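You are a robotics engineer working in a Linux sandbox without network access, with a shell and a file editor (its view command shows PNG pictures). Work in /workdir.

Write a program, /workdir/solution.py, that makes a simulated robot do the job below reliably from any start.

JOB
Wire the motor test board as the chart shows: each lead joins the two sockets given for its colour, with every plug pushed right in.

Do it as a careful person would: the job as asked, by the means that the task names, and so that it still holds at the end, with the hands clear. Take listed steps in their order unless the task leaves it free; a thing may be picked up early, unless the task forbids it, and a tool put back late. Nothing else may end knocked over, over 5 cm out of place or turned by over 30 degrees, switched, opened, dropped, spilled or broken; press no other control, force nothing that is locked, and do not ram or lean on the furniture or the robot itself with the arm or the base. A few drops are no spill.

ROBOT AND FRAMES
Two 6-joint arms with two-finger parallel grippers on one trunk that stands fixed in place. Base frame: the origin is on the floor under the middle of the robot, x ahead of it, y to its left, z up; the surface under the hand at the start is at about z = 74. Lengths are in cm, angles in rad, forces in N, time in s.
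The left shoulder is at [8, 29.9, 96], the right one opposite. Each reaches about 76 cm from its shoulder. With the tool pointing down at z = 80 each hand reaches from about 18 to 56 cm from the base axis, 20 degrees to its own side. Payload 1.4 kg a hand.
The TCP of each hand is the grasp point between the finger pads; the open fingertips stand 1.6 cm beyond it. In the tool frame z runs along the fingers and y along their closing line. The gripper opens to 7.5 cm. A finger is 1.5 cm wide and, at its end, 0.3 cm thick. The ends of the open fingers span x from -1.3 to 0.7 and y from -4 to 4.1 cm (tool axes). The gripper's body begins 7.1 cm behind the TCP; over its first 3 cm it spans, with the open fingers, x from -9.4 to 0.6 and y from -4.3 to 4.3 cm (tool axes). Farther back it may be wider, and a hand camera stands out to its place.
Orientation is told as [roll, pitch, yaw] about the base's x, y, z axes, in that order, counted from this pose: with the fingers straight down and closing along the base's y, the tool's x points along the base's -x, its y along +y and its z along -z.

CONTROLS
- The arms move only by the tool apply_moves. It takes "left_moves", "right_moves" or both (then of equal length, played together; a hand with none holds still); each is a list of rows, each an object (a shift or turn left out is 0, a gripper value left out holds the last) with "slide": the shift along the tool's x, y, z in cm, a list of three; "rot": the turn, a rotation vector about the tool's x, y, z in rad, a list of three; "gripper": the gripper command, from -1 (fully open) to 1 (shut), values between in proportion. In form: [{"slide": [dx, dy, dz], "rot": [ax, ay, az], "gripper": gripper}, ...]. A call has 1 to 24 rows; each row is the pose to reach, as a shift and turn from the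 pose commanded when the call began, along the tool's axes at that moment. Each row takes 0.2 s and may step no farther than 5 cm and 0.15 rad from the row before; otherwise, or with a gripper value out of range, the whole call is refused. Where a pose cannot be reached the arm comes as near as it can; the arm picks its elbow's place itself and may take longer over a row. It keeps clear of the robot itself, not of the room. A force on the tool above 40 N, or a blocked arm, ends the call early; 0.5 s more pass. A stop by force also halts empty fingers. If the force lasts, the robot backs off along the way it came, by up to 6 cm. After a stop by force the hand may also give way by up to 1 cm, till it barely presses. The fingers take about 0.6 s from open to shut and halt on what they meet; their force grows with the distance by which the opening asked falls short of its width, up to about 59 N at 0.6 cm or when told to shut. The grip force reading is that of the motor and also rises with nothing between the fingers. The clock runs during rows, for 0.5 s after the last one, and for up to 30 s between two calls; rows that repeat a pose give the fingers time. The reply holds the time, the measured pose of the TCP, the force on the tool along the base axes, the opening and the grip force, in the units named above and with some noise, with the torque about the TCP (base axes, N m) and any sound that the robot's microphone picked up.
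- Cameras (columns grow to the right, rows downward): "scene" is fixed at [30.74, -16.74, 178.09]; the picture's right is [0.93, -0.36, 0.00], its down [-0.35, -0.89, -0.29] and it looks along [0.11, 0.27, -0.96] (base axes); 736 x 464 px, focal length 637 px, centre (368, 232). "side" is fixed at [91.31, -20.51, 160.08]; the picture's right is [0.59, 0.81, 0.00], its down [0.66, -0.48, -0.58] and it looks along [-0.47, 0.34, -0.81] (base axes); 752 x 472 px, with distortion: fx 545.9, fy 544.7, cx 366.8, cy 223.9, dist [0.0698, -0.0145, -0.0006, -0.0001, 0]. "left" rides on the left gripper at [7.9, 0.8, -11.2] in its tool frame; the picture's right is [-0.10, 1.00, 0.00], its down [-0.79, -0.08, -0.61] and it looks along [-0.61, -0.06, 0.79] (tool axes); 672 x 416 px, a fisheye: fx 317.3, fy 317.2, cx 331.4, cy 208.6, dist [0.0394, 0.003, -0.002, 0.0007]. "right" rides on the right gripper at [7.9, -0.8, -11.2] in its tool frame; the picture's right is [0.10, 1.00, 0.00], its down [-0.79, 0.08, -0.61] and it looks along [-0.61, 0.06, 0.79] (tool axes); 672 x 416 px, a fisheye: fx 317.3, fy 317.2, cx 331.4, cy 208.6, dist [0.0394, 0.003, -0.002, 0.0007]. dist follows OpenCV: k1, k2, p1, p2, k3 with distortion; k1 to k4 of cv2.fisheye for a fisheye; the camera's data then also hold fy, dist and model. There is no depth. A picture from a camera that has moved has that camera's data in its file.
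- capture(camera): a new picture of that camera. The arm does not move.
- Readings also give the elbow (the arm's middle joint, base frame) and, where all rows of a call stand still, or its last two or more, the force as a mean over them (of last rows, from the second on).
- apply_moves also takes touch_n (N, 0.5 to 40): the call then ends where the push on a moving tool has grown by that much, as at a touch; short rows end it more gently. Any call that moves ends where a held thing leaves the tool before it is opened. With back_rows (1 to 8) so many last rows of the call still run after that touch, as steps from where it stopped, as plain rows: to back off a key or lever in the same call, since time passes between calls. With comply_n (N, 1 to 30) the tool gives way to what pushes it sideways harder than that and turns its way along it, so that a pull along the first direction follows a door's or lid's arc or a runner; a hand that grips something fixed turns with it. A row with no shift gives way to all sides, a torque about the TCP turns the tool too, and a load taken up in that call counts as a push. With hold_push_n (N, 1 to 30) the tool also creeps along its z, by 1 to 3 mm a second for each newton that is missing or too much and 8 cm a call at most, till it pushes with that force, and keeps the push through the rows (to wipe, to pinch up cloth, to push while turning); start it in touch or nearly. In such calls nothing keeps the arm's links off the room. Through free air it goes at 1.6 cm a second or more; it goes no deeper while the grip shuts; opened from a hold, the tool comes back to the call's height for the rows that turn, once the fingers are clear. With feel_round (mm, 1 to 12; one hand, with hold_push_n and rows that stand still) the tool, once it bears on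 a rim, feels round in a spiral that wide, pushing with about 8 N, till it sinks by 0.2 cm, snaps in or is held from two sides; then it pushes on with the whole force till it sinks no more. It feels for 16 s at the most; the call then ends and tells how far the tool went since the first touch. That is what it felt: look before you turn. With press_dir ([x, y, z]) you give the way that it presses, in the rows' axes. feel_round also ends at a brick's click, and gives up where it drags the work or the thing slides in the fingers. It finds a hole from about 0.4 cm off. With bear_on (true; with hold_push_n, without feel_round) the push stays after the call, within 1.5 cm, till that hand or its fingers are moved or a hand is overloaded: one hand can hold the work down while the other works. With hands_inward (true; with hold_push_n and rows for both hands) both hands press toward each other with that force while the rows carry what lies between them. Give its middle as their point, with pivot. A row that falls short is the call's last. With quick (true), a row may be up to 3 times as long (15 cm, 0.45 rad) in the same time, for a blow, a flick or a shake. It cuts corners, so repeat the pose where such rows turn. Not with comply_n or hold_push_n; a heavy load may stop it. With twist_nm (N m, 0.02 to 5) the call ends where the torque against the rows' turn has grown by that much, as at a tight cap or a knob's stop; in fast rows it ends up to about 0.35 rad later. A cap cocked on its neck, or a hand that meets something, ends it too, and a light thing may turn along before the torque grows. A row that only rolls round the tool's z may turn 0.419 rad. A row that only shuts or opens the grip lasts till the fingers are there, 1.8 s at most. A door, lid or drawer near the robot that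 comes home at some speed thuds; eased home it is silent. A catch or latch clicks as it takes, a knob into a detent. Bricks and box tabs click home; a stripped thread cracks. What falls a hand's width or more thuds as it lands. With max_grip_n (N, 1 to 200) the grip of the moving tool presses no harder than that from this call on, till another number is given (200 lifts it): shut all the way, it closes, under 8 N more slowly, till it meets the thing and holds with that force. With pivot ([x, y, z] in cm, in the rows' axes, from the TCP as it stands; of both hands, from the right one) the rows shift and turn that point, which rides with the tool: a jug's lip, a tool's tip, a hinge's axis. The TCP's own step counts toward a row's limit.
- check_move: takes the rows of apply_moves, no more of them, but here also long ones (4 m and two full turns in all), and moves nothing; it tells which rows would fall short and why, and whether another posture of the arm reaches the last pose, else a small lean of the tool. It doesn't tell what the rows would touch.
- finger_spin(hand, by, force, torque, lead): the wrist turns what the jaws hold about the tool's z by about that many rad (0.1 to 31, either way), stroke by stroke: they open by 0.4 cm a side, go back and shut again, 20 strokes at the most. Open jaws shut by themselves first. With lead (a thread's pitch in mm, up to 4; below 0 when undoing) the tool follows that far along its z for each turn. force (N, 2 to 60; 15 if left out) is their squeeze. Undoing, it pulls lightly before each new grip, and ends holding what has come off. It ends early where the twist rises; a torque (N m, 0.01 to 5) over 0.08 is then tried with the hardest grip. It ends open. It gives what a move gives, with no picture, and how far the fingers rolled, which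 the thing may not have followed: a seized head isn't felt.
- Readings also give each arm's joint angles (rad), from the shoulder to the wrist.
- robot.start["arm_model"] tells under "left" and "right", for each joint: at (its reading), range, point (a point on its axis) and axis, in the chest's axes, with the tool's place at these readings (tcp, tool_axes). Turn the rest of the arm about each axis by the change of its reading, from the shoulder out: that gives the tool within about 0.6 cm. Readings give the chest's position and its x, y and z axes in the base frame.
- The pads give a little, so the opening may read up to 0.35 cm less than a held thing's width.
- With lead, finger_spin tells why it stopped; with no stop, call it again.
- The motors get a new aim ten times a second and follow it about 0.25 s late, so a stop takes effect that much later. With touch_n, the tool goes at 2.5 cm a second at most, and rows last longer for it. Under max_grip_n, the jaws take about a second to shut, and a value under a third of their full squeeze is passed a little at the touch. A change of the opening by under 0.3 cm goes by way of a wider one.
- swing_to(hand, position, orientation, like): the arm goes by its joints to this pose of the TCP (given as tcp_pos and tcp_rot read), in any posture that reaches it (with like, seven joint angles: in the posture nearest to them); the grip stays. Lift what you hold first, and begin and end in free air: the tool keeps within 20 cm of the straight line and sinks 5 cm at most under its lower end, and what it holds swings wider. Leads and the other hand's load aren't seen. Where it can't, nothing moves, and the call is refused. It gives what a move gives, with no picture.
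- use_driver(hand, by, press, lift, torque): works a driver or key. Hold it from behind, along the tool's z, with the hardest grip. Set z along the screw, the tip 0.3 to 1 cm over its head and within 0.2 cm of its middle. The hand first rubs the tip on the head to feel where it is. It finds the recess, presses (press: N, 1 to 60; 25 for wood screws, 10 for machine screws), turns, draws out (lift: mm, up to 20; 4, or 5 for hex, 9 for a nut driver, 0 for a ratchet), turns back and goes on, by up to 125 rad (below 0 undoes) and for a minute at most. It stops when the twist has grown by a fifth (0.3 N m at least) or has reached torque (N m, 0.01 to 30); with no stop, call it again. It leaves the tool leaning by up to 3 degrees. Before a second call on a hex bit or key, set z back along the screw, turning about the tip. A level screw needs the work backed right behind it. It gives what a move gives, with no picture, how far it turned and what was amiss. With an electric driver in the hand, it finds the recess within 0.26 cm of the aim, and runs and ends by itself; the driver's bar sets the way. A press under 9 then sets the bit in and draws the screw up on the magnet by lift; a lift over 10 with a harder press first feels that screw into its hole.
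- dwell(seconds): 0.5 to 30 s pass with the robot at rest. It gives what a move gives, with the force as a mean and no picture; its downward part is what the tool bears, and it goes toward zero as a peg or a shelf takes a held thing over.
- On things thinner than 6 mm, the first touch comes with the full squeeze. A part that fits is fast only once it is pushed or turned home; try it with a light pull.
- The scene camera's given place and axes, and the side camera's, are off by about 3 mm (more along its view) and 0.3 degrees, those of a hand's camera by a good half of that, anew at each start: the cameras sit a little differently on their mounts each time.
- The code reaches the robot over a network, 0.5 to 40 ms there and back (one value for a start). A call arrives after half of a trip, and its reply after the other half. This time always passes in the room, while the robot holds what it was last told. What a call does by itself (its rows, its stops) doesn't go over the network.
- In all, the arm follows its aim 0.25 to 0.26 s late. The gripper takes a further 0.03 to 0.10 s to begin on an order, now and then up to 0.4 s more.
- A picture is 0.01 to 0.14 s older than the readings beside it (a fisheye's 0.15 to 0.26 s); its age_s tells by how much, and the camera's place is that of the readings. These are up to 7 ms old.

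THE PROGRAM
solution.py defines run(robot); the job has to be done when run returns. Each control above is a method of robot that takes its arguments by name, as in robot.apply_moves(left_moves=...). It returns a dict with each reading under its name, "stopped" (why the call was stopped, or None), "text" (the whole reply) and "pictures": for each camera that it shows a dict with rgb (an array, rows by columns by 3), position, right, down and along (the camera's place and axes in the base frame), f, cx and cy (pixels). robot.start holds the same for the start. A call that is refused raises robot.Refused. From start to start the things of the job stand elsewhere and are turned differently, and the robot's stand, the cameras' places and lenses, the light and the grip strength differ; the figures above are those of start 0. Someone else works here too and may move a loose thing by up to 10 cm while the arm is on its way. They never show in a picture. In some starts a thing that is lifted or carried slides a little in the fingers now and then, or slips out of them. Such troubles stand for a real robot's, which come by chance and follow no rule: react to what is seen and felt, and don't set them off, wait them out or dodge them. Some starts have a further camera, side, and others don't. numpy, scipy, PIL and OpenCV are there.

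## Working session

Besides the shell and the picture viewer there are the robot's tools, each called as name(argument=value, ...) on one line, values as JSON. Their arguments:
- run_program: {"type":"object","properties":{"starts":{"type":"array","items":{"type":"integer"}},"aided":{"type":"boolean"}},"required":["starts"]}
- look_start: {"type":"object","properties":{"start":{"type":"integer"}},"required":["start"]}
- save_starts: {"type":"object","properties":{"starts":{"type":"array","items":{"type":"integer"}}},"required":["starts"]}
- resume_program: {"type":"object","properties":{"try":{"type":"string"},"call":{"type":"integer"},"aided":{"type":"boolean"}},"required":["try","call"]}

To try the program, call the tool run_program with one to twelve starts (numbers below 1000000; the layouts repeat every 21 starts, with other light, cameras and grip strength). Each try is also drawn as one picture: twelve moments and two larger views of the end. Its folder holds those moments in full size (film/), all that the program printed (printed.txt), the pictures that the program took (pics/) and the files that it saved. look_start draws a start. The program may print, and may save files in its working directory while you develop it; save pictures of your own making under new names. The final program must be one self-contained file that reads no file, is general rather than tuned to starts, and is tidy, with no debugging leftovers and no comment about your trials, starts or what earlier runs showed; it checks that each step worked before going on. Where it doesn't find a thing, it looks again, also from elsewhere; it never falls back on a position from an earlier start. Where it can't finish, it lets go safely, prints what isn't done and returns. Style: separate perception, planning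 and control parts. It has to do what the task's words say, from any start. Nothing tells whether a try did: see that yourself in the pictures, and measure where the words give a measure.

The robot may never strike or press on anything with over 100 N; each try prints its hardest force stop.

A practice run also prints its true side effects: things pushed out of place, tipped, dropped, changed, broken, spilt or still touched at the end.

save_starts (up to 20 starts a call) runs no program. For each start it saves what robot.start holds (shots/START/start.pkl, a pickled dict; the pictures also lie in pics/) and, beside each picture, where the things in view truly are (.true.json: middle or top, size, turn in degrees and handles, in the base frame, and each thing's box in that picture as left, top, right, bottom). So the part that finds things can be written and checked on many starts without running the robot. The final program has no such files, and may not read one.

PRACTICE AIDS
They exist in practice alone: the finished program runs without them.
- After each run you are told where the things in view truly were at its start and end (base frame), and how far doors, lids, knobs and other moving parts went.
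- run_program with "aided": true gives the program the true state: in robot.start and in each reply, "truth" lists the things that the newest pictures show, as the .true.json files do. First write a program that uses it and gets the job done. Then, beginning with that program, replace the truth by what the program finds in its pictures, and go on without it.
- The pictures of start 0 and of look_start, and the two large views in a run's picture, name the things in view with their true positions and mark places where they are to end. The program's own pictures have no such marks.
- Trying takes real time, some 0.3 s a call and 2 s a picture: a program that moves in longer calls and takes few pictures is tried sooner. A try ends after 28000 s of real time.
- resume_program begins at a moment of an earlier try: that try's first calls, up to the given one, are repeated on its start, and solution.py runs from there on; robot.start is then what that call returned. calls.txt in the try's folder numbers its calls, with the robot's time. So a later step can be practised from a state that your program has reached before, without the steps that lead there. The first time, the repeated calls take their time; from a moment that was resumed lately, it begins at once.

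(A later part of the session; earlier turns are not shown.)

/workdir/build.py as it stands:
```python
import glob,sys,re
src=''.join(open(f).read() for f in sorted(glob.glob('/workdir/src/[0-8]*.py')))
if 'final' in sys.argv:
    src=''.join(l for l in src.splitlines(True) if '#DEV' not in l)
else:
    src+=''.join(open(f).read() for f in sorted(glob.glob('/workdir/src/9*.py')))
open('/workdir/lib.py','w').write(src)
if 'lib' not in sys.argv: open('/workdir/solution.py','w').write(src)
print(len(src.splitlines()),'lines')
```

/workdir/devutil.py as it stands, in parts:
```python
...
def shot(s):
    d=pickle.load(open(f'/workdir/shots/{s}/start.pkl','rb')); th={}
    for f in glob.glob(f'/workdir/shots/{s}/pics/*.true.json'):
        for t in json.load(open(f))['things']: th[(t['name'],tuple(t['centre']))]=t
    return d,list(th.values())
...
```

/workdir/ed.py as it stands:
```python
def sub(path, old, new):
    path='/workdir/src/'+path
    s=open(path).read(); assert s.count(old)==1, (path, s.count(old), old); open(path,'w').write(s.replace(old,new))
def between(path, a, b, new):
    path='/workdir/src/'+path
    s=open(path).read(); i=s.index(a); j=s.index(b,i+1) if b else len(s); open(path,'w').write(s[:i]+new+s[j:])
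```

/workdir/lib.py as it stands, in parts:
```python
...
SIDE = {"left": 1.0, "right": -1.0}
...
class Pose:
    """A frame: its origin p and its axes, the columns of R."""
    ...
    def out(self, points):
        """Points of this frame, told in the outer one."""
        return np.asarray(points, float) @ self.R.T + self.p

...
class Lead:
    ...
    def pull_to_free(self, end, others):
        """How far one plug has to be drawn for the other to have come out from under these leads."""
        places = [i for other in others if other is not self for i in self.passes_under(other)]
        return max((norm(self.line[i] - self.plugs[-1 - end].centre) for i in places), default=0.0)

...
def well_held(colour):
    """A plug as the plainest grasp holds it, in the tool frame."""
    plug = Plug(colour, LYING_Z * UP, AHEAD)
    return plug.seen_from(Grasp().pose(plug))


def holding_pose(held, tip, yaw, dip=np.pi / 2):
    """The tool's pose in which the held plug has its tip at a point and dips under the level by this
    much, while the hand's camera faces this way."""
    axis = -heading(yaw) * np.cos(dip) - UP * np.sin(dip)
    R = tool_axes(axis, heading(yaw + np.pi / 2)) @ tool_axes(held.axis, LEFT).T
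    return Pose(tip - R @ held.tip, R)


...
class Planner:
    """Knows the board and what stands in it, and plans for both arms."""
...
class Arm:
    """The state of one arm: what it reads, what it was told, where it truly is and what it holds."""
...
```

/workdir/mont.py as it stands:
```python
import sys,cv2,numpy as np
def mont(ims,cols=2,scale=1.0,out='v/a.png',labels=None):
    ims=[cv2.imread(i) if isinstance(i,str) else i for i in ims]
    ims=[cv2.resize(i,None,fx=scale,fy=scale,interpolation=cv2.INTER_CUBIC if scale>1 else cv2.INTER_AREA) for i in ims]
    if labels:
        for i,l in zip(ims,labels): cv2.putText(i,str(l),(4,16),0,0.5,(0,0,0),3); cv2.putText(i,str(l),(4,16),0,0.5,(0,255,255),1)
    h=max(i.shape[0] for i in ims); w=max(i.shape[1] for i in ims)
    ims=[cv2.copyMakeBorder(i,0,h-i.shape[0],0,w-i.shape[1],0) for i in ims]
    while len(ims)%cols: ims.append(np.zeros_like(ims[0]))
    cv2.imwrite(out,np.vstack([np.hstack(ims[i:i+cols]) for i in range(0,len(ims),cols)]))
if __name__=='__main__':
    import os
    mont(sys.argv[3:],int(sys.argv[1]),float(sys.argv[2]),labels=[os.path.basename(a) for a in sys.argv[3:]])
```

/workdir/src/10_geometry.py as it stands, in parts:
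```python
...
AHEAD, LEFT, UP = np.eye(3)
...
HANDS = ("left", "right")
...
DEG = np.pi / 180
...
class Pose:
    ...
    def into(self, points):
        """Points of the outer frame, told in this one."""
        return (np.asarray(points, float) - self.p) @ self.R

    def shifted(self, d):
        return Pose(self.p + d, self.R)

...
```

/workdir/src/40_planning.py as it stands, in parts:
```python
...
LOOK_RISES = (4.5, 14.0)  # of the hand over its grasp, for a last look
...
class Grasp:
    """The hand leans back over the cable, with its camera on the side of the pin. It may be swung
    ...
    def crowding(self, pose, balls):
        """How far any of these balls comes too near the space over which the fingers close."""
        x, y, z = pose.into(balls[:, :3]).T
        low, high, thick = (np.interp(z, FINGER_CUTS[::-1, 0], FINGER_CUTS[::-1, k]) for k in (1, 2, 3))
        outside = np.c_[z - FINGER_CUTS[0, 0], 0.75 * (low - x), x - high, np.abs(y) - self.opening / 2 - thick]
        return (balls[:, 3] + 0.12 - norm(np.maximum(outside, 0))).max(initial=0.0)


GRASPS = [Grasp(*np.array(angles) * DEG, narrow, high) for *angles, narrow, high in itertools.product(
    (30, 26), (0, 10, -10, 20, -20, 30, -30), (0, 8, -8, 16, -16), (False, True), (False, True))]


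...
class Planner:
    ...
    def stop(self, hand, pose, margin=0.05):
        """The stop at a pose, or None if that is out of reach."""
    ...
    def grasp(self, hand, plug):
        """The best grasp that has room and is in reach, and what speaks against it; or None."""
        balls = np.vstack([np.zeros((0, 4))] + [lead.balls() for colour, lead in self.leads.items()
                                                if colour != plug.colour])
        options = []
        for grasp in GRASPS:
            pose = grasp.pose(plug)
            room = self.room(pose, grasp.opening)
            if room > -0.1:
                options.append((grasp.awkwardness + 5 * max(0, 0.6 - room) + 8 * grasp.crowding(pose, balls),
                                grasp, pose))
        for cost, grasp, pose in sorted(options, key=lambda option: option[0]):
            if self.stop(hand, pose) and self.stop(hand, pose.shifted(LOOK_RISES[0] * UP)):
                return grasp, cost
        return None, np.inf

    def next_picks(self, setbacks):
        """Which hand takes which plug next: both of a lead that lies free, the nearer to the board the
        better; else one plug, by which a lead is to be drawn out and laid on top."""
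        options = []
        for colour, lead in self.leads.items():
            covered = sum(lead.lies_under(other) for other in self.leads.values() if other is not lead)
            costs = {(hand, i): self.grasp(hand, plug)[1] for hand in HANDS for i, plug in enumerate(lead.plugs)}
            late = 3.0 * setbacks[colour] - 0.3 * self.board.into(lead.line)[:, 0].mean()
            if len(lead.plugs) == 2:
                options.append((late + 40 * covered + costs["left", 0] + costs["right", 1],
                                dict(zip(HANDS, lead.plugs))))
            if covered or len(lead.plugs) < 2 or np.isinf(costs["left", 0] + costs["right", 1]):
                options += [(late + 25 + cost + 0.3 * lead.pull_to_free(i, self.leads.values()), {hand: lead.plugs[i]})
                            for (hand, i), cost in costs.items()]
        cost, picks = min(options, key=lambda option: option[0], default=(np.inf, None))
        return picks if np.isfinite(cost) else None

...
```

```bash
cd /workdir; cat ed.py; cat /tmp/t12.py; cat devutil.py; cat lk.py; ls runs; ls shots/13/ shots/13/*
```

```text
def sub(path, old, new):
    path='/workdir/src/'+path
    s=open(path).read(); assert s.count(old)==1, (path, s.count(old), old); open(path,'w').write(s.replace(old,new))
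def between(path, a, b, new):
    path='/workdir/src/'+path
    s=open(path).read(); i=s.index(a); j=s.index(b,i+1) if b else len(s); open(path,'w').write(s[:i]+new+s[j:])
import sys; sys.path.insert(0,'/workdir')
from devutil import *
import lib; lib.LOGF=open('/dev/null','w')
B={0:(54.5,11.5),1:(49.5,1.5),3:(54.5,-3.5),4:(49.5,6.5),6:(49.5,-3.5),8:(44.5,6.5),11:(44.5,11.5),13:(44.5,-3.5),15:(54.5,-8.5),16:(49.5,11.5)}
for s in B:
    d,_=shot(s); arms={h:Arm(h,d) for h in HANDS}; P=Planner(arms,Pose([*B[s],78],np.eye(3))); o=''
    for lean in SURVEY_LEANS:
        st={h:P.survey(h,lean) for h in HANDS}; o+=' '.join(str(P.board.into(st[h].pose.out(CAMERA_IN_TOOL)).round()[[0,2]]) for h in HANDS)+' gap%.0f | '%P.apart(st)
    for h in HANDS:
        arms[h].held=well_held('red')
        hi=next(filter(None,(P.laying(h,a,z,(0,-25,20)) for z in (31,27,22) for a in (2,8,14))),None); lo=P.laying(h,21,.6,(15,30))
        o+=h+' '+' '.join(str(P.board.into(x.pose.out(arms[h].held.tip)).round())+str((x.pose.R@arms[h].held.axis).round(1)) if x else 'NONE' for x in (hi,lo))
    both={h:P.laying(h,21,.6,(30,45)) for h in HANDS}; print(s,o,'both %.1f %.1f'%(P.apart(both),P.cable_used(both)))
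for r in sorted(glob.glob('/workdir/runs/017*'))+['018_start37']:
    L,K=looks(os.path.basename(r)); ks=list(K.values()); b=ks[0]['board']; d,_=shot(int(r.split('start')[1])); P=Planner({h:Arm(h,d) for h in HANDS},b)
    E=LeadEye(b); ev=[Evidence(viewof(q),40) for q in ks[:2]]; P.leads={c:E.find(ev,c) for c in COLOURS}; o=''; t=time.time()
    while P.leads:
        pk=P.next_picks(Counter()); c=list(pk.values())[0].colour; o+=f' | {c}'
        for h,p in pk.items():
            g,cost=P.grasp(h,p); o+=f' {h[0]}{cost:.1f}'+(f'({np.degrees([g.lean,g.swing,g.heel]).round().astype(int)}{"N"*g.narrow}{"H"*g.high})' if cost>.1 else '')
        del P.leads[c]
    print(r[-7:],'%.0fs'%(time.time()-t),o)
import sys; sys.path.insert(0,'/workdir')
from lib import *
import pickle,time,json,glob,os
from mont import mont
np.set_printoptions(precision=3,suppress=True,linewidth=200)
def loadpic(png):
    j=json.load(open(png[:-4]+'.json')); j['rgb']=cv2.imread(png)[...,::-1]; return j
def hide_own(view,pic,tool,opening):
    for s in (1,-1):
        f=finger_points(opening,s)
        for k in range(0,len(f)-4,4): view.hide(tool.out(f[k:k+8]))
    view.hide(tool.out(list(itertools.product((-9.4,0.7),(-5.5,5.5),(-7.1,-10)))))
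def readpose(d,h): return Pose(d[h+'_tcp_pos'],Rotation.from_euler('xyz',d[h+'_tcp_rot']).as_matrix()@TOOL_DOWN)
def bgr(v): return np.ascontiguousarray(v.rgb[...,::-1])
def trueplugs(things):
    "colour, body centre, axis"
    out=[]
    for t in things:
        if t['name'].endswith(' plug'):
            c=t['name'].split()[0]; p=np.array(t['centre']); L=[u for u in things if u['name']==c+' test lead']
            a=None
            if L:
                C=np.array(L[0]['corners']); e=C[np.argmin(np.abs(norm(C-p)-2.5))]
                if abs(norm(e-p)-2.5)<.3: a=unit(p-e)
            out.append((c,p-(0.4*a if a is not None else 0),a))
    return out
def shot(s):
    d=pickle.load(open(f'/workdir/shots/{s}/start.pkl','rb')); th={}
    for f in glob.glob(f'/workdir/shots/{s}/pics/*.true.json'):
        for t in json.load(open(f))['things']: th[(t['name'],tuple(t['centre']))]=t
    return d,list(th.values())
def fixedviews():
    for s,(bp,vs,tp) in pickle.load(open('/workdir/v/fixed.pkl','rb')).items():
        V={}
        for c,(pic,p,R,hid) in vs.items():
            v=View(pic); v.pose=Pose(p,R); v.hidden=hid; V[c]=v
        yield s,Pose(bp,np.eye(3)),V,tp
class FakeArm: pass
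def looks(run):
    "each look of a run: dict with view (as fixed), hand, arms, truth"
    d=glob.glob(f'/workdir/runs/{run}*')[0]; L=pickle.load(open(d+'/log.pkl','rb'))
    files=[f for f in sorted(glob.glob(d+'/pics/*.png'),key=lambda f:int(os.path.basename(f).split('_')[0])) if not os.path.basename(f).startswith('000')]
    caps=[e[1] for e in L if e[0]=='call' and e[2]=='capture']; fn=dict(zip(caps,files[-len(caps):] if len(files)>len(caps) else files)); out={}
    for e in L:
        if e[0]=='look' and e[1] in fn:
            _,n,hand,pose,fixed,arms,seated,board,truth=e; A={}
            for h,(p,R,o,held,q,rp,rR) in arms.items():
                a=FakeArm(); a.pose=Pose(p,R); a.opening=o; a.held=held and Plug(*held); a.q=q; a.read=Pose(rp,rR); A[h]=a
            out[n]=dict(n=n,file=fn[n],hand=hand,pose=Pose(*pose),fixed=fixed,arms=A,seated=seated,board=Pose(*board),truth=truth)
    return L,out
def viewof(k,margin=3,arms=None):
    v=View(loadpic(k['file'])).at(k['pose']); r=FakeArm(); r.arms=arms or k['arms']
    return v if margin is None else Rig.hide_hands(r,v,k['hand'],margin)
def draw_outline(plug,k=4,w=45,h=65):
    eyes,fr=plug.dev; ims=[]
    for e in eyes:
        c=e.view.project(fr.out([.5,0,0])).astype(int); im=bgr(e.view).copy(); im[e.view.hidden]=im[e.view.hidden]*.8+(40,0,0)
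        im=cv2.copyMakeBorder(im,h,h,w,w,0)[max(c[1],0):c[1]+2*h,max(c[0],0):c[0]+2*w]; im=cv2.resize((255*(im/255)**.7).astype(np.uint8),None,fx=k,fy=k,interpolation=cv2.INTER_CUBIC)
        for u in e.view.project(fr.out(e.points.reshape(-1,3))): cv2.circle(im,tuple(((u-c+(w,h)+.5)*k-.5).round().astype(int).tolist()),1,(255,0,255),-1)
        ims.append(im)
    return ims
import sys; from devutil import *
L,K=looks(sys.argv[1]); ns=[int(a) for a in sys.argv[2].split(',')] if sys.argv[2]!='-' else list(K)[-6:]
ks=[K[min(K,key=lambda k:abs(k-n))] for n in ns]
mont([k['file'] for k in ks],int(sys.argv[3]),float(sys.argv[4]),labels=[f"{k['n']} {k['hand']}" for k in ks])
003_start0
004_start0
005_start0
006_start0
007_start0
008_start0
009_start0
010_start0
011_start0
012_start0
013_start0
014_start0
014_start1
015_start0
016_start0
017_start22
017_start24
017_start30
017_start31
017_start32
017_start34
017_start36
017_start40
018_start10
018_start13
018_start19
018_start3
018_start37
018_start9
shots/13/start.pkl

shots/13/:
pics
start.pkl

shots/13/pics:
000_left.json
000_left.png
000_left.true.json
000_right.json
000_right.png
000_right.true.json
000_scene.json
000_scene.png
000_scene.true.json
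000_side.json
000_side.png
000_side.true.json
```

```bash
cd /workdir; cat > /tmp/e1.py <<'EOF'
import sys; sys.path.insert(0,'/workdir')
from ed import *
sub('40_planning.py','''GRASPS = [Grasp(*np.array(angles) * DEG, narrow, high) for *angles, narrow, high in itertools.product(
    (30, 26), (0, 10, -10, 20, -20, 30, -30), (0, 8, -8, 16, -16), (False, True), (False, True))]
''','''GRASPS = sorted((Grasp(*np.array(angles) * DEG, narrow, high) for *angles, narrow, high in itertools.product(
    (30, 26), (0, 10, -10, 20, -20, 30, -30), (0, 8, -8, 16, -16), (False, True), (False, True))),
    key=lambda grasp: grasp.awkwardness)
''')
between('40_planning.py','''        options = []
        for grasp in GRASPS:''','''    def next_picks''','''        best, least, in_reach = None, np.inf, {}
        for grasp in itertools.takewhile(lambda grasp: grasp.awkwardness < least, GRASPS):
            pose, angles = grasp.pose(plug), (grasp.lean, grasp.swing, grasp.heel)
            room = self.room(pose, grasp.opening)
            cost = grasp.awkwardness + 5 * max(0, 0.6 - room) + 8 * grasp.crowding(pose, balls)
            if room > -0.1 and cost < least:
                if angles not in in_reach:
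                    in_reach[angles] = all(self.stop(hand, pose.shifted(rise * UP)) for rise in (0, LOOK_RISES[0]))
                if in_reach[angles]:
                    best, least = grasp, cost
        return best, least

''')
between('40_planning.py','''            costs = {(hand, i)''','''        cost, picks = min''','''            late = 3.0 * setbacks[colour] - 0.5 * self.board.into(lead.line)[:, 0].mean()
            picks = dict(zip(HANDS, lead.plugs))
            cost = sum(self.grasp(*pick)[1] for pick in picks.items()) if len(picks) == 2 else np.inf
            options.append((late + 40 * covered + cost, picks))
            if covered or np.isinf(cost):
                options += [(late + 25 + self.grasp(hand, plug)[1] + 0.3 * lead.pull_to_free(i, self.leads.values()),
                             {hand: plug}) for hand in HANDS for i, plug in enumerate(lead.plugs)]
''')
EOF
python3 /tmp/e1.py; python3 build.py; python3 /tmp/t12.py | tail -9; python3 lk.py 018_start13 - 2 1.0
```

```text
1837 lines
15 [-29.  30.] [-29.  33.] gap16 | [-29.  33.] [-29.  33.] gap15 | left NONE [-14.  21.  -3.][-0.   1.  -0.3]right [-20.  -2.  18.][ 0.2 -0.9 -0.3] [-14. -21.  -3.][-0.  -1.  -0.3] both 13.1 33.2
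16 [-29.  33.] [-29.  33.] gap15 | [-29.  33.] [-29.  33.] gap15 | left [-14.   2.  18.][ 0.2  0.9 -0.3] [-14.  21.  -3.][-0.   1.  -0.3]right NONE [-14. -21.  -3.][-0.  -1.  -0.3] both 12.9 33.2
start22 0s  | green l0.0 r0.3([30  0 -8]) | blue l0.0 r0.0 | yellow l0.0 r0.0 | black l0.0 r0.0 | red l0.0 r0.0
start24 4s  | red l1.1([ 30 -20  -8]) r0.0 | green l0.2([ 30 -10   0]) r2.3([30  0  8]N) | yellow l0.0 r0.0 | black l0.0 r0.0 | blue l0.0 r0.0
start30 2s  | green l0.9([ 30 -10   0]N) r0.8([30 10  0]N) | yellow l0.0 r0.3([30  0  8]) | black l3.5([ 26 -10  16]H) r0.0 | blue l0.0 r0.0 | red l0.0 r0.0
start31 0s  | black l0.0 r0.0 | green l0.2([ 30 -10   0]) r1.2([30 10  8]N) | yellow l0.0 r0.0 | red l0.0 r0.0 | blue l0.0 r0.0
start32 3s  | green l0.9([ 30 -10   0]N) r0.2([30 10  0]) | yellow l0.0 r0.0 | red l0.0 r0.0 | black l0.0 r0.0 | blue l0.0 r0.0
start34 5s  | green l0.2([ 30 -10   0]) r0.6([30 10  0]) | yellow l0.0 r0.0 | black l0.0 | red l0.0 r0.0 | blue l0.0 r0.0
start36 2s  | green l0.7([ 30 -10   0]) r0.7([30  0  8]) | yellow l0.5([ 30 -10  -8]) r2.2([30  0  8]N) | black l0.5([ 30 -10  -8]) r0.0 | red l0.0 r0.0 | blue l0.0 r0.0Traceback (most recent call last):
  File "/tmp/t12.py", line 15, in <module>
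    L,K=looks(os.path.basename(r)); ks=list(K.values()); b=ks[0]['board']; d,_=shot(int(r.split('start')[1])); P=Planner({h:Arm(h,d) for h in HANDS},b)
                                                                               ~~~~^^^^^^^^^^^^^^^^^^^^^^^^^^
  File "/workdir/devutil.py", line 28, in shot
    d=pickle.load(open(f'/workdir/shots/{s}/start.pkl','rb')); th={}
                  ~~~~^^^^^^^^^^^^^^^^^^^^^^^^^^^^^^^^^^^^^^
FileNotFoundError: [Errno 2] No such file or directory: '/workdir/shots/40/start.pkl'
```

View /workdir/v/a.png

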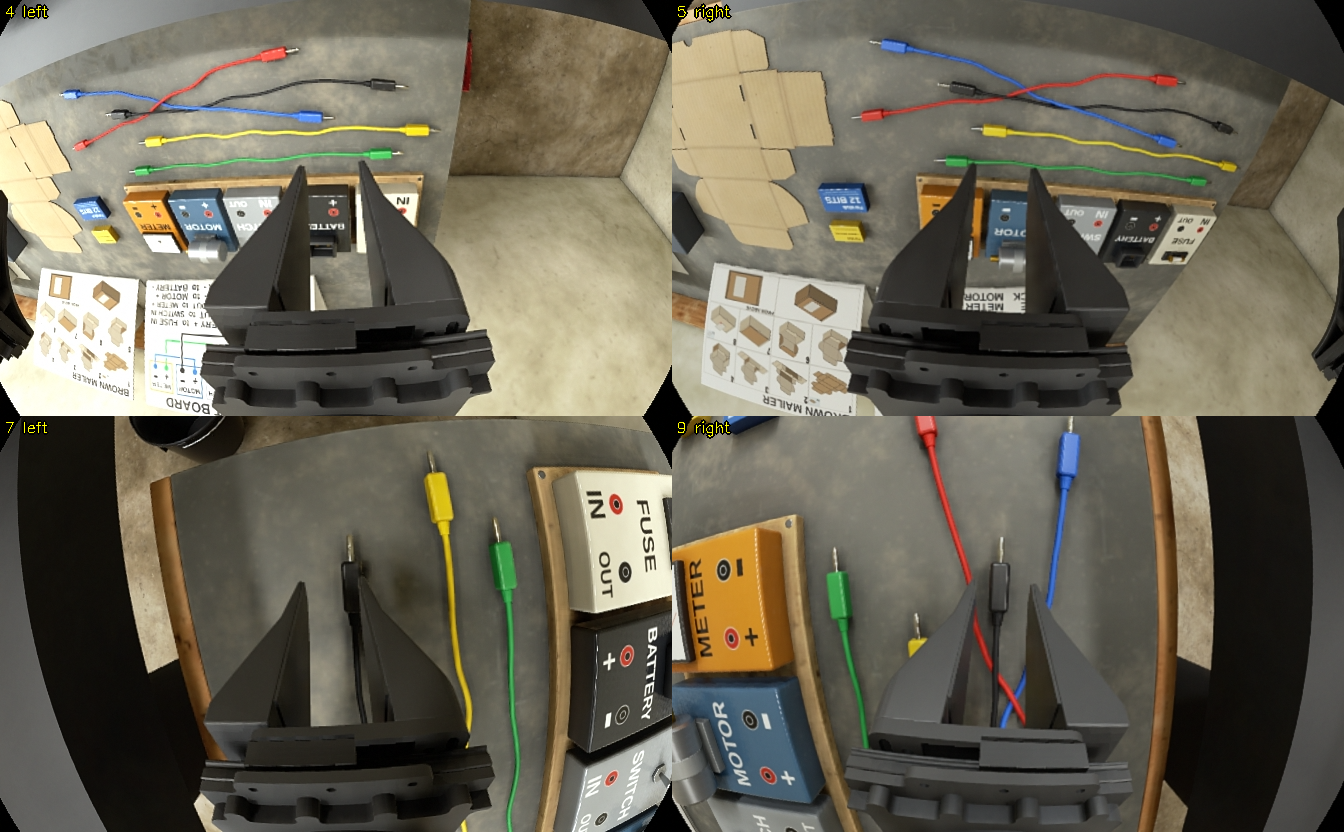

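```bash
cd /workdir; cat > /tmp/t13.py <<'EOF'
import sys; sys.path.insert(0,'/workdir')
from devutil import *
import lib; lib.LOGF=open('/dev/null','w')
B={0:(54.5,11.5),1:(49.5,1.5),11:(44.5,11.5),13:(44.5,-3.5),15:(54.5,-8.5)}
res={}
for s in B:
    d,_=shot(s); arms={h:Arm(h,d) for h in HANDS}; P=Planner(arms,Pose([*B[s],78],np.eye(3)))
    for h in HANDS:
        held=well_held('red')
        for height,face,dip in itertools.product((34,30,26),(0,30,60,90),(30,60,90)):
            tip=P.board.out((-14,SIDE[h]*3,height-4))
            st=P.stop(h,holding_pose(held,tip,-SIDE[h]*face*DEG,dip*DEG),0.1)
            res.setdefault((height,face,dip),[]).append(int(bool(st)))
for k,v in res.items(): print(k,v)
EOF
python3 /tmp/t13.py
```

```text
(34, 0, 30) [0, 0, 0, 0, 0, 0, 0, 0, 0, 0]
(34, 0, 60) [1, 0, 0, 0, 1, 0, 0, 1, 0, 1]
(34, 0, 90) [1, 1, 1, 1, 1, 1, 1, 1, 1, 1]
(34, 30, 30) [0, 0, 0, 0, 0, 0, 0, 0, 0, 0]
(34, 30, 60) [1, 0, 1, 1, 1, 0, 1, 1, 0, 1]
(34, 30, 90) [1, 1, 1, 1, 1, 1, 1, 1, 1, 1]
(34, 60, 30) [0, 0, 0, 0, 0, 0, 0, 0, 0, 0]
(34, 60, 60) [1, 0, 1, 1, 1, 0, 1, 1, 0, 1]
(34, 60, 90) [1, 1, 1, 1, 1, 1, 1, 1, 1, 1]
(34, 90, 30) [0, 0, 0, 0, 0, 0, 0, 0, 0, 0]
(34, 90, 60) [0, 0, 0, 0, 0, 0, 0, 0, 0, 0]
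(34, 90, 90) [0, 1, 1, 1, 0, 1, 1, 1, 1, 1]
(30, 0, 30) [0, 0, 0, 0, 0, 0, 0, 0, 0, 0]
(30, 0, 60) [1, 0, 1, 1, 1, 0, 1, 1, 0, 1]
(30, 0, 90) [1, 1, 1, 1, 1, 1, 1, 1, 1, 1]
(30, 30, 30) [0, 0, 0, 0, 0, 0, 0, 0, 0, 0]
(30, 30, 60) [1, 0, 1, 1, 1, 1, 1, 1, 0, 1]
(30, 30, 90) [1, 1, 1, 1, 1, 1, 1, 1, 1, 1]
(30, 60, 30) [0, 0, 0, 0, 0, 0, 0, 0, 0, 0]
(30, 60, 60) [1, 0, 1, 1, 1, 1, 1, 1, 0, 1]
(30, 60, 90) [1, 1, 1, 1, 1, 1, 1, 1, 1, 1]
(30, 90, 30) [0, 0, 0, 0, 0, 0, 0, 0, 0, 0]
(30, 90, 60) [0, 0, 1, 1, 1, 0, 1, 1, 0, 0]
(30, 90, 90) [1, 1, 1, 1, 1, 1, 1, 1, 1, 1]
(26, 0, 30) [0, 0, 0, 0, 0, 0, 0, 0, 0, 0]
(26, 0, 60) [1, 0, 1, 1, 1, 0, 1, 1, 0, 1]
(26, 0, 90) [1, 1, 1, 1, 1, 1, 1, 1, 1, 1]
(26, 30, 30) [0, 0, 0, 0, 0, 0, 0, 0, 0, 0]
(26, 30, 60) [1, 0, 1, 1, 1, 1, 1, 1, 1, 1]
(26, 30, 90) [1, 1, 1, 1, 1, 1, 1, 1, 1, 1]
(26, 60, 30) [0, 0, 0, 0, 0, 0, 0, 0, 0, 0]
(26, 60, 60) [1, 0, 1, 1, 1, 1, 1, 1, 1, 1]
(26, 60, 90) [1, 1, 1, 1, 1, 1, 1, 1, 1, 1]
(26, 90, 30) [0, 0, 0, 0, 0, 0, 0, 0, 0, 0]
(26, 90, 60) [1, 0, 1, 1, 1, 1, 1, 1, 0, 1]
(26, 90, 90) [1, 1, 1, 1, 1, 1, 1, 1, 1, 1]
```

run_program(starts=[0], aided=true)

```text
start 0: the program ran to its end; ended at 1022 s after 681 calls; force stops 1, the hardest at 77 N; side effects: none; picture: runs/019_start0/film.png
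truly, at the start (base frame, cm): blue test lead middle [30.0, 13.4, 74.3]; blue plug middle [31.4, 32.3, 74.6], turned -92.0 degrees; blue plug middle [28.5, -5.6, 74.6], turned -152.0 degrees; red test lead middle [33.9, 7.3, 74.3]; red plug middle [33.6, 26.2, 74.6], turned -66.0 degrees; red plug middle [32.8, -11.7, 74.6], turned -111.0 degrees; black test lead middle [37.7, 16.9, 74.3]; black plug middle [35.5, 35.8, 74.6], turned -68.0 degrees; black plug middle [39.0, -2.0, 74.6], turned -84.0 degrees; yellow test lead middle [40.7, 6.6, 74.3]; yellow plug middle [41.3, 25.6, 74.6], turned -89.0 degrees; yellow plug middle [39.7, -12.4, 74.6], turned -101.0 degrees; green test lead middle [45.6, 3.8, 74.3]; green plug middle [45.5, 22.8, 74.6], turned -62.0 degrees; green plug middle [45.4, -15.2, 74.6], turned -92.0 degrees; brown mailer left front ear middle [32.3, -35.9, 74.1], turned to -0.0 degrees (shut 90.0, open 0.0)
truly, at the end (base frame, cm): blue test lead middle [55.0, -2.9, 89.2]; blue plug middle [54.5, 4.0, 79.1], turned 180.0 degrees; blue plug middle [54.5, -9.8, 79.1], turned 0.0 degrees; red test lead middle [41.6, 15.7, 74.4]; red plug middle [41.4, 34.2, 74.6], turned -19.0 degrees; red plug middle [35.4, -1.3, 74.6], turned 113.0 degrees; black test lead middle [55.9, 9.5, 88.4]; black plug middle [54.5, 19.0, 79.1], turned 179.0 degrees; black plug middle [54.5, -0.2, 79.1], turned 0.0 degrees; yellow test lead middle [55.9, 21.2, 88.9]; yellow plug middle [54.5, 28.6, 79.1], turned 180.0 degrees; yellow plug middle [54.5, 13.6, 79.1], turned 0.0 degrees; green test lead middle [58.4, 1.7, 87.6]; green plug middle [54.5, 9.4, 79.1], turned 179.0 degrees; green plug middle [54.5, -5.6, 79.1], turned 0.0 degrees; toggle switch middle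 [60.5, 11.5, 79.3], turned to -18.0 degrees (shut -18.0, open 18.0)
truly, parts that move: brown mailer left front ear turns from 90 (shut) to 0 (open) degrees: -0 at the start, -0 to -0 on the way, -0 at the end; toggle switch turns from -18 (shut) to 18 (open) degrees: -18 at the start, -18 to -18 on the way, -18 at the end; brown mailer left inner wall turns from 90 (shut) to 0 (open) degrees: 0 at the start, 0 to 0 on the way, 0 at the end
Setback: the right hand can't bring the red plug to BATTERY +
Setback: a move ended early (stopped in row 20 (left hand): the force on the tool passed its limit at 77 N (the readings are from after the stop); the commanded pose is now the measured one)
the blue plug didn't snap into METER -
Setback: a move ended early (stopped in row 3 (right hand): the arm was blocked; the commanded pose is now the measured one)
Setback: the right hand has no room to take the red plug
Setback: the right hand has no room to take the red plug
```

```bash
cd /workdir; grep -v ' push \| tip \| found ' runs/019_start0/notes.txt | cut -c1-260 | head -150
```

```text
[2 t2 r3] board board=[54.58 11.27 78.  ]
[5 t6 r11] look right n=33 d=[ 0.28 -0.64 -0.33] a=[-0.18  1.13 -1.85]
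[5 t6 r11] checkpoint
[11 t11 r27] next picks={'left': 'green', 'right': 'green'}
[13 t20 r36] close green [45.5 22.1 74.6]h90 s0.87 e[ 0.  -0.3  0. ]
[15 t22 r39] grasp grasp=Grasp(lean=np.float64(0.5235987755982988), swing=np.float64(0.0), heel=np.float64(0.0), narrow=False, high=False) error=[ 0.04 -0.11 -0.    0.   -0.   -0.  ]
[16 t23 r41] held opening=1.07 centre=[ 0.18 -0.05  1.37] axis=[ 0.87 -0.    0.5 ]
[19 t28 r56] look right NOFIX
[19 t28 r56] close green [ 45.6 -15.3  74.6]h-89 s0.87 e[ 0.2 -0.1  0. ]
[23 t33 r63] grasp grasp=Grasp(lean=np.float64(0.5235987755982988), swing=np.float64(0.0), heel=np.float64(0.0), narrow=False, high=False) error=[ 0.11 -0.02  0.05 -0.    0.01  0.  ]
[24 t34 r65] held opening=1.08 centre=[0.02 0.15 1.37] axis=[0.86 0.   0.5 ]
[27 t40 r81] look left n=32 d=[0.1  0.35 0.23] a=[ 0.57 -0.34 -0.09]
[28 t40 r84] inhand left s=0.42 parts=[0.55 0.42] dtip=[ 0.06 -0.08  0.08] tip=[ 2.92 -0.08  3.01] pitch=29.6 tilt=0.8 truth=(array([ 0.14, -0.19, -0.07]), 1)
[48 t63 r140] SEAT 5 green s=0.5 d=[ 0.   -0.02 -0.11] truth=([54.5, 9.4, 79.1], 1)
[51 t70 r155] look left n=8 d=[ 0.18 -0.05 -0.29] a=[ 0.9  -0.49  0.16]
[52 t70 r157] look right n=28 d=[0.56 0.03 0.09] a=[ 0.26 -0.44  0.66]
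[52 t70 r157] inhand right s=0.5 parts=[0.57 0.5 ] dtip=[-0.09 -0.07  0.07] tip=[ 2.6  -0.07  3.  ] pitch=30.53 tilt=0.45 truth=(array([ 0.1 , -0.24, -0.1 ]), 1)
[73 t100 r217] SEAT 8 green s=0.48 d=[ 0.   -0.01  0.05] truth=([54.5, -5.6, 79.1], 1)
[73 t100 r217] checkpoint
[79 t108 r235] next picks={'left': 'yellow', 'right': 'yellow'}
[81 t116 r242] close yellow [41.3 25.  74.6]h88 s0.83 e[-0.  -0.2  0. ]
[83 t119 r244] grasp grasp=Grasp(lean=np.float64(0.5235987755982988), swing=np.float64(0.0), heel=np.float64(0.0), narrow=False, high=False) error=[-0.03 -0.01 -0.11  0.   -0.   -0.01]
[84 t120 r245] held opening=1.1 centre=[0.07 0.01 1.24] axis=[ 0.87 -0.    0.5 ]
[87 t125 r259] look right n=9 d=[ 0.24 -0.1   0.06] a=[-0.37 -0.44 -0.06]
[87 t125 r260] close yellow [ 39.8 -12.5  74.6]h-92 s0.90 e[ 0.2 -0.3  0. ]
[89 t128 r264] grasp grasp=Grasp(lean=np.float64(0.5235987755982988), swing=np.float64(0.0), heel=np.float64(0.0), narrow=False, high=False) error=[-0.03 -0.05 -0.05  0.    0.   -0.  ]
[90 t129 r266] held opening=1.1 centre=[0.07 0.02 1.16] axis=[0.87 0.   0.5 ]
[94 t134 r285] look right n=11 d=[ 0.08 -0.33 -0.23] a=[-0.32 -0.15 -0.01]
[94 t134 r286] inhand left s=0.51 parts=[0.51 0.65] dtip=[ 0.12 -0.07 -0.1 ] tip=[ 2.87 -0.07  2.69] pitch=27.91 tilt=2.04 truth=(array([ 0.14, -0.19,  0.06]), 2)
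[115 t160 r359] SEAT 1 yellow s=0.43 d=[ 0.   -0.03  0.01] truth=([54.5, 28.6, 79.1], 0)
[119 t168 r383] inhand right s=0.51 parts=[0.57 0.51] dtip=[-0.1  -0.09  0.13] tip=[ 2.65 -0.09  2.84] pitch=31.94 tilt=1.49 truth=(array([ 0.11, -0.28, -0.05]), 1)
[144 t197 r445] SEAT 4 yellow s=0.51 d=[ 0.    0.03 -0.13] truth=([54.5, 13.6, 79.1], 1)
[144 t197 r445] checkpoint
[150 t204 r463] next picks={'left': 'black', 'right': 'black'}
[152 t212 r472] look left n=9 d=[ 0.04 -0.02 -0.09] a=[0.01 0.04 0.27]
[152 t212 r472] close black [35.6 35.2 74.7]h100 s0.51 e[ 0.  -0.2  0. ]
[154 t214 r475] grasp grasp=Grasp(lean=np.float64(0.5235987755982988), swing=np.float64(0.0), heel=np.float64(0.0), narrow=False, high=False) error=[ 0.03  0.03 -0.03  0.   -0.01 -0.  ]
[155 t215 r476] held opening=1.1 centre=[ 0.06 -0.04  1.3 ] axis=[ 0.87 -0.    0.5 ]
[158 t221 r493] close black [39.1 -1.9 74.6]h-84 s0.50 e[ 0.1 -0.   0. ]
[161 t225 r500] grasp grasp=Grasp(lean=np.float64(0.5235987755982988), swing=np.float64(0.17453292519943295), heel=np.float64(0.13962634015954636), narrow=False, high=False) error=[-0.06 -0.01 -0.03 -0.01  0.    0.  ]
[162 t226 r502] held opening=1.09 centre=[0.03 0.08 1.39] axis=[0.86 0.18 0.48]
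[166 t231 r524] inhand left s=0.53 parts=[0.53 0.73] dtip=[ 0.2  -0.08 -0.02] tip=[ 2.94 -0.08  2.84] pitch=29.06 tilt=1.36 truth=(array([ 0.16, -0.24, -0.07]), 1)
[189 t258 r593] SEAT 3 black s=0.52 d=[-0.   -0.04 -0.2 ] truth=([54.5, 19.0, 79.1], 0)
[192 t265 r614] look left n=8 d=[ 0.02 -0.11 -0.15] a=[ 0.08 -0.23  0.09]
[193 t265 r616] inhand right s=0.55 parts=[0.65 0.55] dtip=[ 0.27 -0.1   0.1 ] tip=[ 3.01 -0.1   2.99] pitch=29.52 tilt=0.57 truth=(array([ 0.07, -0.24, -0.13]), 1)
[213 t289 r665] SEAT 7 black s=0.53 d=[ 0.   -0.03 -0.04] truth=([54.5, -0.2, 79.1], 1)
[213 t289 r665] checkpoint
[219 t296 r679] next picks={'left': 'red', 'right': 'red'}
[221 t303 r686] close red [33.6 25.7 74.7]h92 s0.91 e[ 0.  -0.1  0.1]
[223 t305 r688] grasp grasp=Grasp(lean=np.float64(0.5235987755982988), swing=np.float64(0.0), heel=np.float64(0.0), narrow=False, high=False) error=[-0.    0.04  0.05  0.    0.   -0.  ]
[224 t306 r690] held opening=1.08 centre=[-0.05 -0.02  1.33] axis=[ 0.86 -0.    0.5 ]
[227 t312 r701] close red [ 32.9 -11.9  74.7]h-93 s0.91 e[ 0.1 -0.3  0.1]
[229 t314 r704] grasp grasp=Grasp(lean=np.float64(0.5235987755982988), swing=np.float64(0.0), heel=np.float64(0.0), narrow=False, high=False) error=[-0.04 -0.04  0.07  0.01  0.   -0.  ]
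[230 t315 r705] held opening=1.1 centre=[-0.06  0.07  1.35] axis=[0.87 0.   0.5 ]
[234 t321 r722] look right NOFIX
[234 t321 r723] inhand left s=0.46 parts=[0.46 0.53] dtip=[ 0.13 -0.05 -0.03] tip=[ 2.76 -0.05  2.87] pitch=29.53 tilt=0.92 truth=(array([ 0.14, -0.22, -0.08]), 1)
[257 t348 r810] look left n=8 d=[-0.12 -0.16 -0.02] a=[ 0.06 -0.21  0.08]
[257 t348 r810] SEAT 0 red s=0.48 d=[0.   0.02 0.  ] truth=([54.5, 32.8, 79.1], 0)
[261 t355 r837] look right n=7 d=[-0.12  0.19  0.3 ] a=[ 0.01 -0.39  0.58]
[261 t355 r837] inhand right s=0.49 parts=[0.55 0.49] dtip=[ 0.07 -0.07 -0.33] tip=[ 2.7  -0.07  2.57] pitch=16.91 tilt=7.93 truth=(array([0.39, 0.  , 0.01]), 7)
[261 t355 r837] TROUBLE what=the right hand can't bring the red plug to BATTERY +
[261 t355 r837] checkpoint
   ! 262 apply_moves stopped in row 20 (left hand): the force on the tool passed its limit at 77 N (the readings are from after the stop); the commanded pose is now the measured one ['stops so far: 1, the hardest at 77 N', 'stopped in row 20 (left hand): the f
   ! 263 swing_to None ['stops so far: 1, the hardest at 77 N']
   ! 264 swing_to None ['stops so far: 1, the hardest at 77 N']
[264 t362 r862] TROUBLE what=a move ended early (stopped in row 20 (left hand): the force on the tool passed its limit at 77 N (the readings are from after the stop); the commanded pose is now the measured one)
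[264 t362 r862] checkpoint
   ! 265 apply_moves None ['stops so far: 1, the hardest at 77 N']
   ! 267 apply_moves None ['stops so far: 1, the hardest at 77 N']
[268 t365 r879] look left n=7 d=[0.03 0.08 0.06] a=[-0.09 -0.09  0.61]
   ! 269 apply_moves None ['stops so far: 1, the hardest at 77 N']
   ! 270 apply_moves None ['stops so far: 1, the hardest at 77 N']
   ! 271 apply_moves None ['stops so far: 1, the hardest at 77 N']
[271 t369 r891] held opening=1.1 centre=[0.33 0.09 1.28] axis=[0.87 0.   0.49]
   ! 272 apply_moves None ['stops so far: 1, the hardest at 77 N']
   ! 273 apply_moves None ['stops so far: 1, the hardest at 77 N']
   ! 274 apply_moves None ['heard: pop', 'stops so far: 1, the hardest at 77 N']
   ! 275 apply_moves None ['stops so far: 1, the hardest at 77 N']
   ! 276 apply_moves None ['stops so far: 1, the hardest at 77 N']
   ! 277 apply_moves None ['stops so far: 1, the hardest at 77 N']
   ! 278 apply_moves None ['stops so far: 1, the hardest at 77 N']
   ! 279 apply_moves None ['stops so far: 1, the hardest at 77 N']
   ! 280 apply_moves None ['stops so far: 1, the hardest at 77 N']
   ! 281 apply_moves None ['stops so far: 1, the hardest at 77 N']
   ! 284 apply_moves None ['stops so far: 1, the hardest at 77 N']
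[286 t391 r951] next picks={'left': 'blue', 'right': 'blue'}
   ! 287 apply_moves None ['stops so far: 1, the hardest at 77 N']
[288 t397 r960] close blue [31.4 31.7 74.6]h85 s0.85 e[ 0.1 -0.2  0. ]
   ! 289 apply_moves None ['stops so far: 1, the hardest at 77 N']
   ! 290 apply_moves None ['stops so far: 1, the hardest at 77 N']
   ! 291 apply_moves None ['stops so far: 1, the hardest at 77 N']
[291 t401 r964] grasp grasp=Grasp(lean=np.float64(0.5235987755982988), swing=np.float64(0.0), heel=np.float64(0.0), narrow=False, high=False) error=[-0.05  0.01  0.12  0.    0.   -0.  ]
   ! 292 apply_moves None ['stops so far: 1, the hardest at 77 N']
[292 t402 r966] held opening=1.1 centre=[0.01 0.04 1.44] axis=[ 0.86 -0.    0.5 ]
   ! 293 apply_moves None ['stops so far: 1, the hardest at 77 N']
   ! 294 apply_moves None ['stops so far: 1, the hardest at 77 N']
[295 t407 r982] look right n=7 d=[ 0.36 -0.14 -0.05] a=[-0.2  -0.   -0.33]
[295 t407 r983] close blue [28.7 -5.7 74.7]h-93 s0.89 e[ 0.2 -0.3  0.1]
   ! 296 apply_moves None ['stops so far: 1, the hardest at 77 N']
   ! 297 apply_moves None ['stops so far: 1, the hardest at 77 N']
[297 t409 r987] grasp grasp=Grasp(lean=np.float64(0.5235987755982988), swing=np.float64(0.0), heel=np.float64(0.0), narrow=False, high=False) error=[ 0.06 -0.06  0.03  0.    0.   -0.  ]
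   ! 298 apply_moves None ['stops so far: 1, the hardest at 77 N']
[298 t411 r990] held opening=1.1 centre=[0.05 0.1  1.3 ] axis=[0.87 0.   0.5 ]
   ! 299 apply_moves None ['stops so far: 1, the hardest at 77 N']
   ! 300 apply_moves None ['stops so far: 1, the hardest at 77 N']
[302 t417 r1018] inhand left s=0.49 parts=[0.49 0.51] dtip=[ 0.06 -0.05 -0.09] tip=[ 2.76 -0.05  2.91] pitch=29.4 tilt=1.51 truth=(array([ 0.09, -0.25,  0.01]), 2)
   ! 303 apply_moves None ['stops so far: 1, the hardest at 77 N']
   ! 305 apply_moves None ['stops so far: 1, the hardest at 77 N']
   ! 306 apply_moves None ['stops so far: 1, the hardest at 77 N']
   ! 307 apply_moves None ['stops so far: 1, the hardest at 77 N']
   ! 309 apply_moves None ['stops so far: 1, the hardest at 77 N']
   ! 310 apply_moves None ['stops so far: 1, the hardest at 77 N']
   ! 311 apply_moves None ['stops so far: 1, the hardest at 77 N']
   ! 312 apply_moves None ['stops so far: 1, the hardest at 77 N']
   ! 313 apply_moves None ['stops so far: 1, the hardest at 77 N']
   ! 314 apply_moves None ['stops so far: 1, the hardest at 77 N']
   ! 315 apply_moves None ['stops so far: 1, the hardest at 77 N']
   ! 316 apply_moves None ['stops so far: 1, the hardest at 77 N']
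   ! 317 apply_moves None ['stops so far: 1, the hardest at 77 N']
   ! 318 apply_moves None ['stops so far: 1, the hardest at 77 N']
   ! 319 apply_moves None ['stops so far: 1, the hardest at 77 N']
   ! 320 apply_moves None ['stops so far: 1, the hardest at 77 N']
   ! 321 apply_moves None ['stops so far: 1, the hardest at 77 N']
   ! 322 apply_moves None ['stops so far: 1, the hardest at 77 N']
   ! 323 apply_moves None ['stops so far: 1, the hardest at 77 N']
[324 t442 r1106] look left NOFIX
[324 t442 r1106] SEAT 6 blue s=0.43 d=[-0.   -0.23  0.17] truth=([54.5, 4.0, 79.1], 0)
   ! 325 apply_moves None ['stops so far: 1, the hardest at 77 N']
   ! 326 apply_moves None ['stops so far: 1, the hardest at 77 N']
[327 t450 r1129] look left NOFIX
[328 t450 r1132] inhand right s=0.4 parts=[0.71 0.4 ] dtip=[-0.21 -0.11 -0.44] tip=[ 2.53 -0.11  2.41] pitch=28.9 tilt=1.1 truth=(array([ 0.08, -0.31,  0.34]), 1)
   ! 329 apply_moves None ['stops so far: 1, the hardest at 77 N']
[330 t452 r1140] look right n=9 d=[-0.18  0.22  0.14] a=[ 0.   -0.03  0.06]
   ! 331 apply_moves None ['stops so far: 1, the hardest at 77 N']
   ! 332 apply_moves None ['stops so far: 1, the hardest at 77 N']
[333 t455 r1148] look right NOFIX
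   ! 334 apply_moves None ['stops so far: 1, the hardest at 77 N']
   ! 335 apply_moves None ['stops so far: 1, the hardest at 77 N']
   ! 336 apply_moves None ['stops so far: 1, the hardest at 77 N']
   ! 337 apply_moves None ['stops so far: 1, the hardest at 77 N']
   ! 338 apply_moves None ['stops so far: 1, the hardest at 77 N']
   ! 339 apply_moves None ['stops so far: 1, the hardest at 77 N']
   ! 340 apply_moves None ['stops so far: 1, the hardest at 77 N']
   ! 341 apply_moves None ['stops so far: 1, the hardest at 77 N']
   ! 342 apply_moves None ['stops so far: 1, the hardest at 77 N']
   ! 343 apply_moves None ['stops so far: 1, the hardest at 77 N']
   ! 344 apply_moves None ['stops so far: 1, the hardest at 77 N']
[345 t468 r1180] look left NOFIX
[346 t468 r1183] inhand right s=0.4 parts=[0.71 0.4 ] dtip=[ 0.04 -0.   -0.06] tip=[ 2.57 -0.11  2.35] pitch=28.31 tilt=0.83 truth=(array([ 0.08, -0.32,  0.35]), 1)
   ! 347 apply_moves None ['stops so far: 1, the hardest at 77 N']
```

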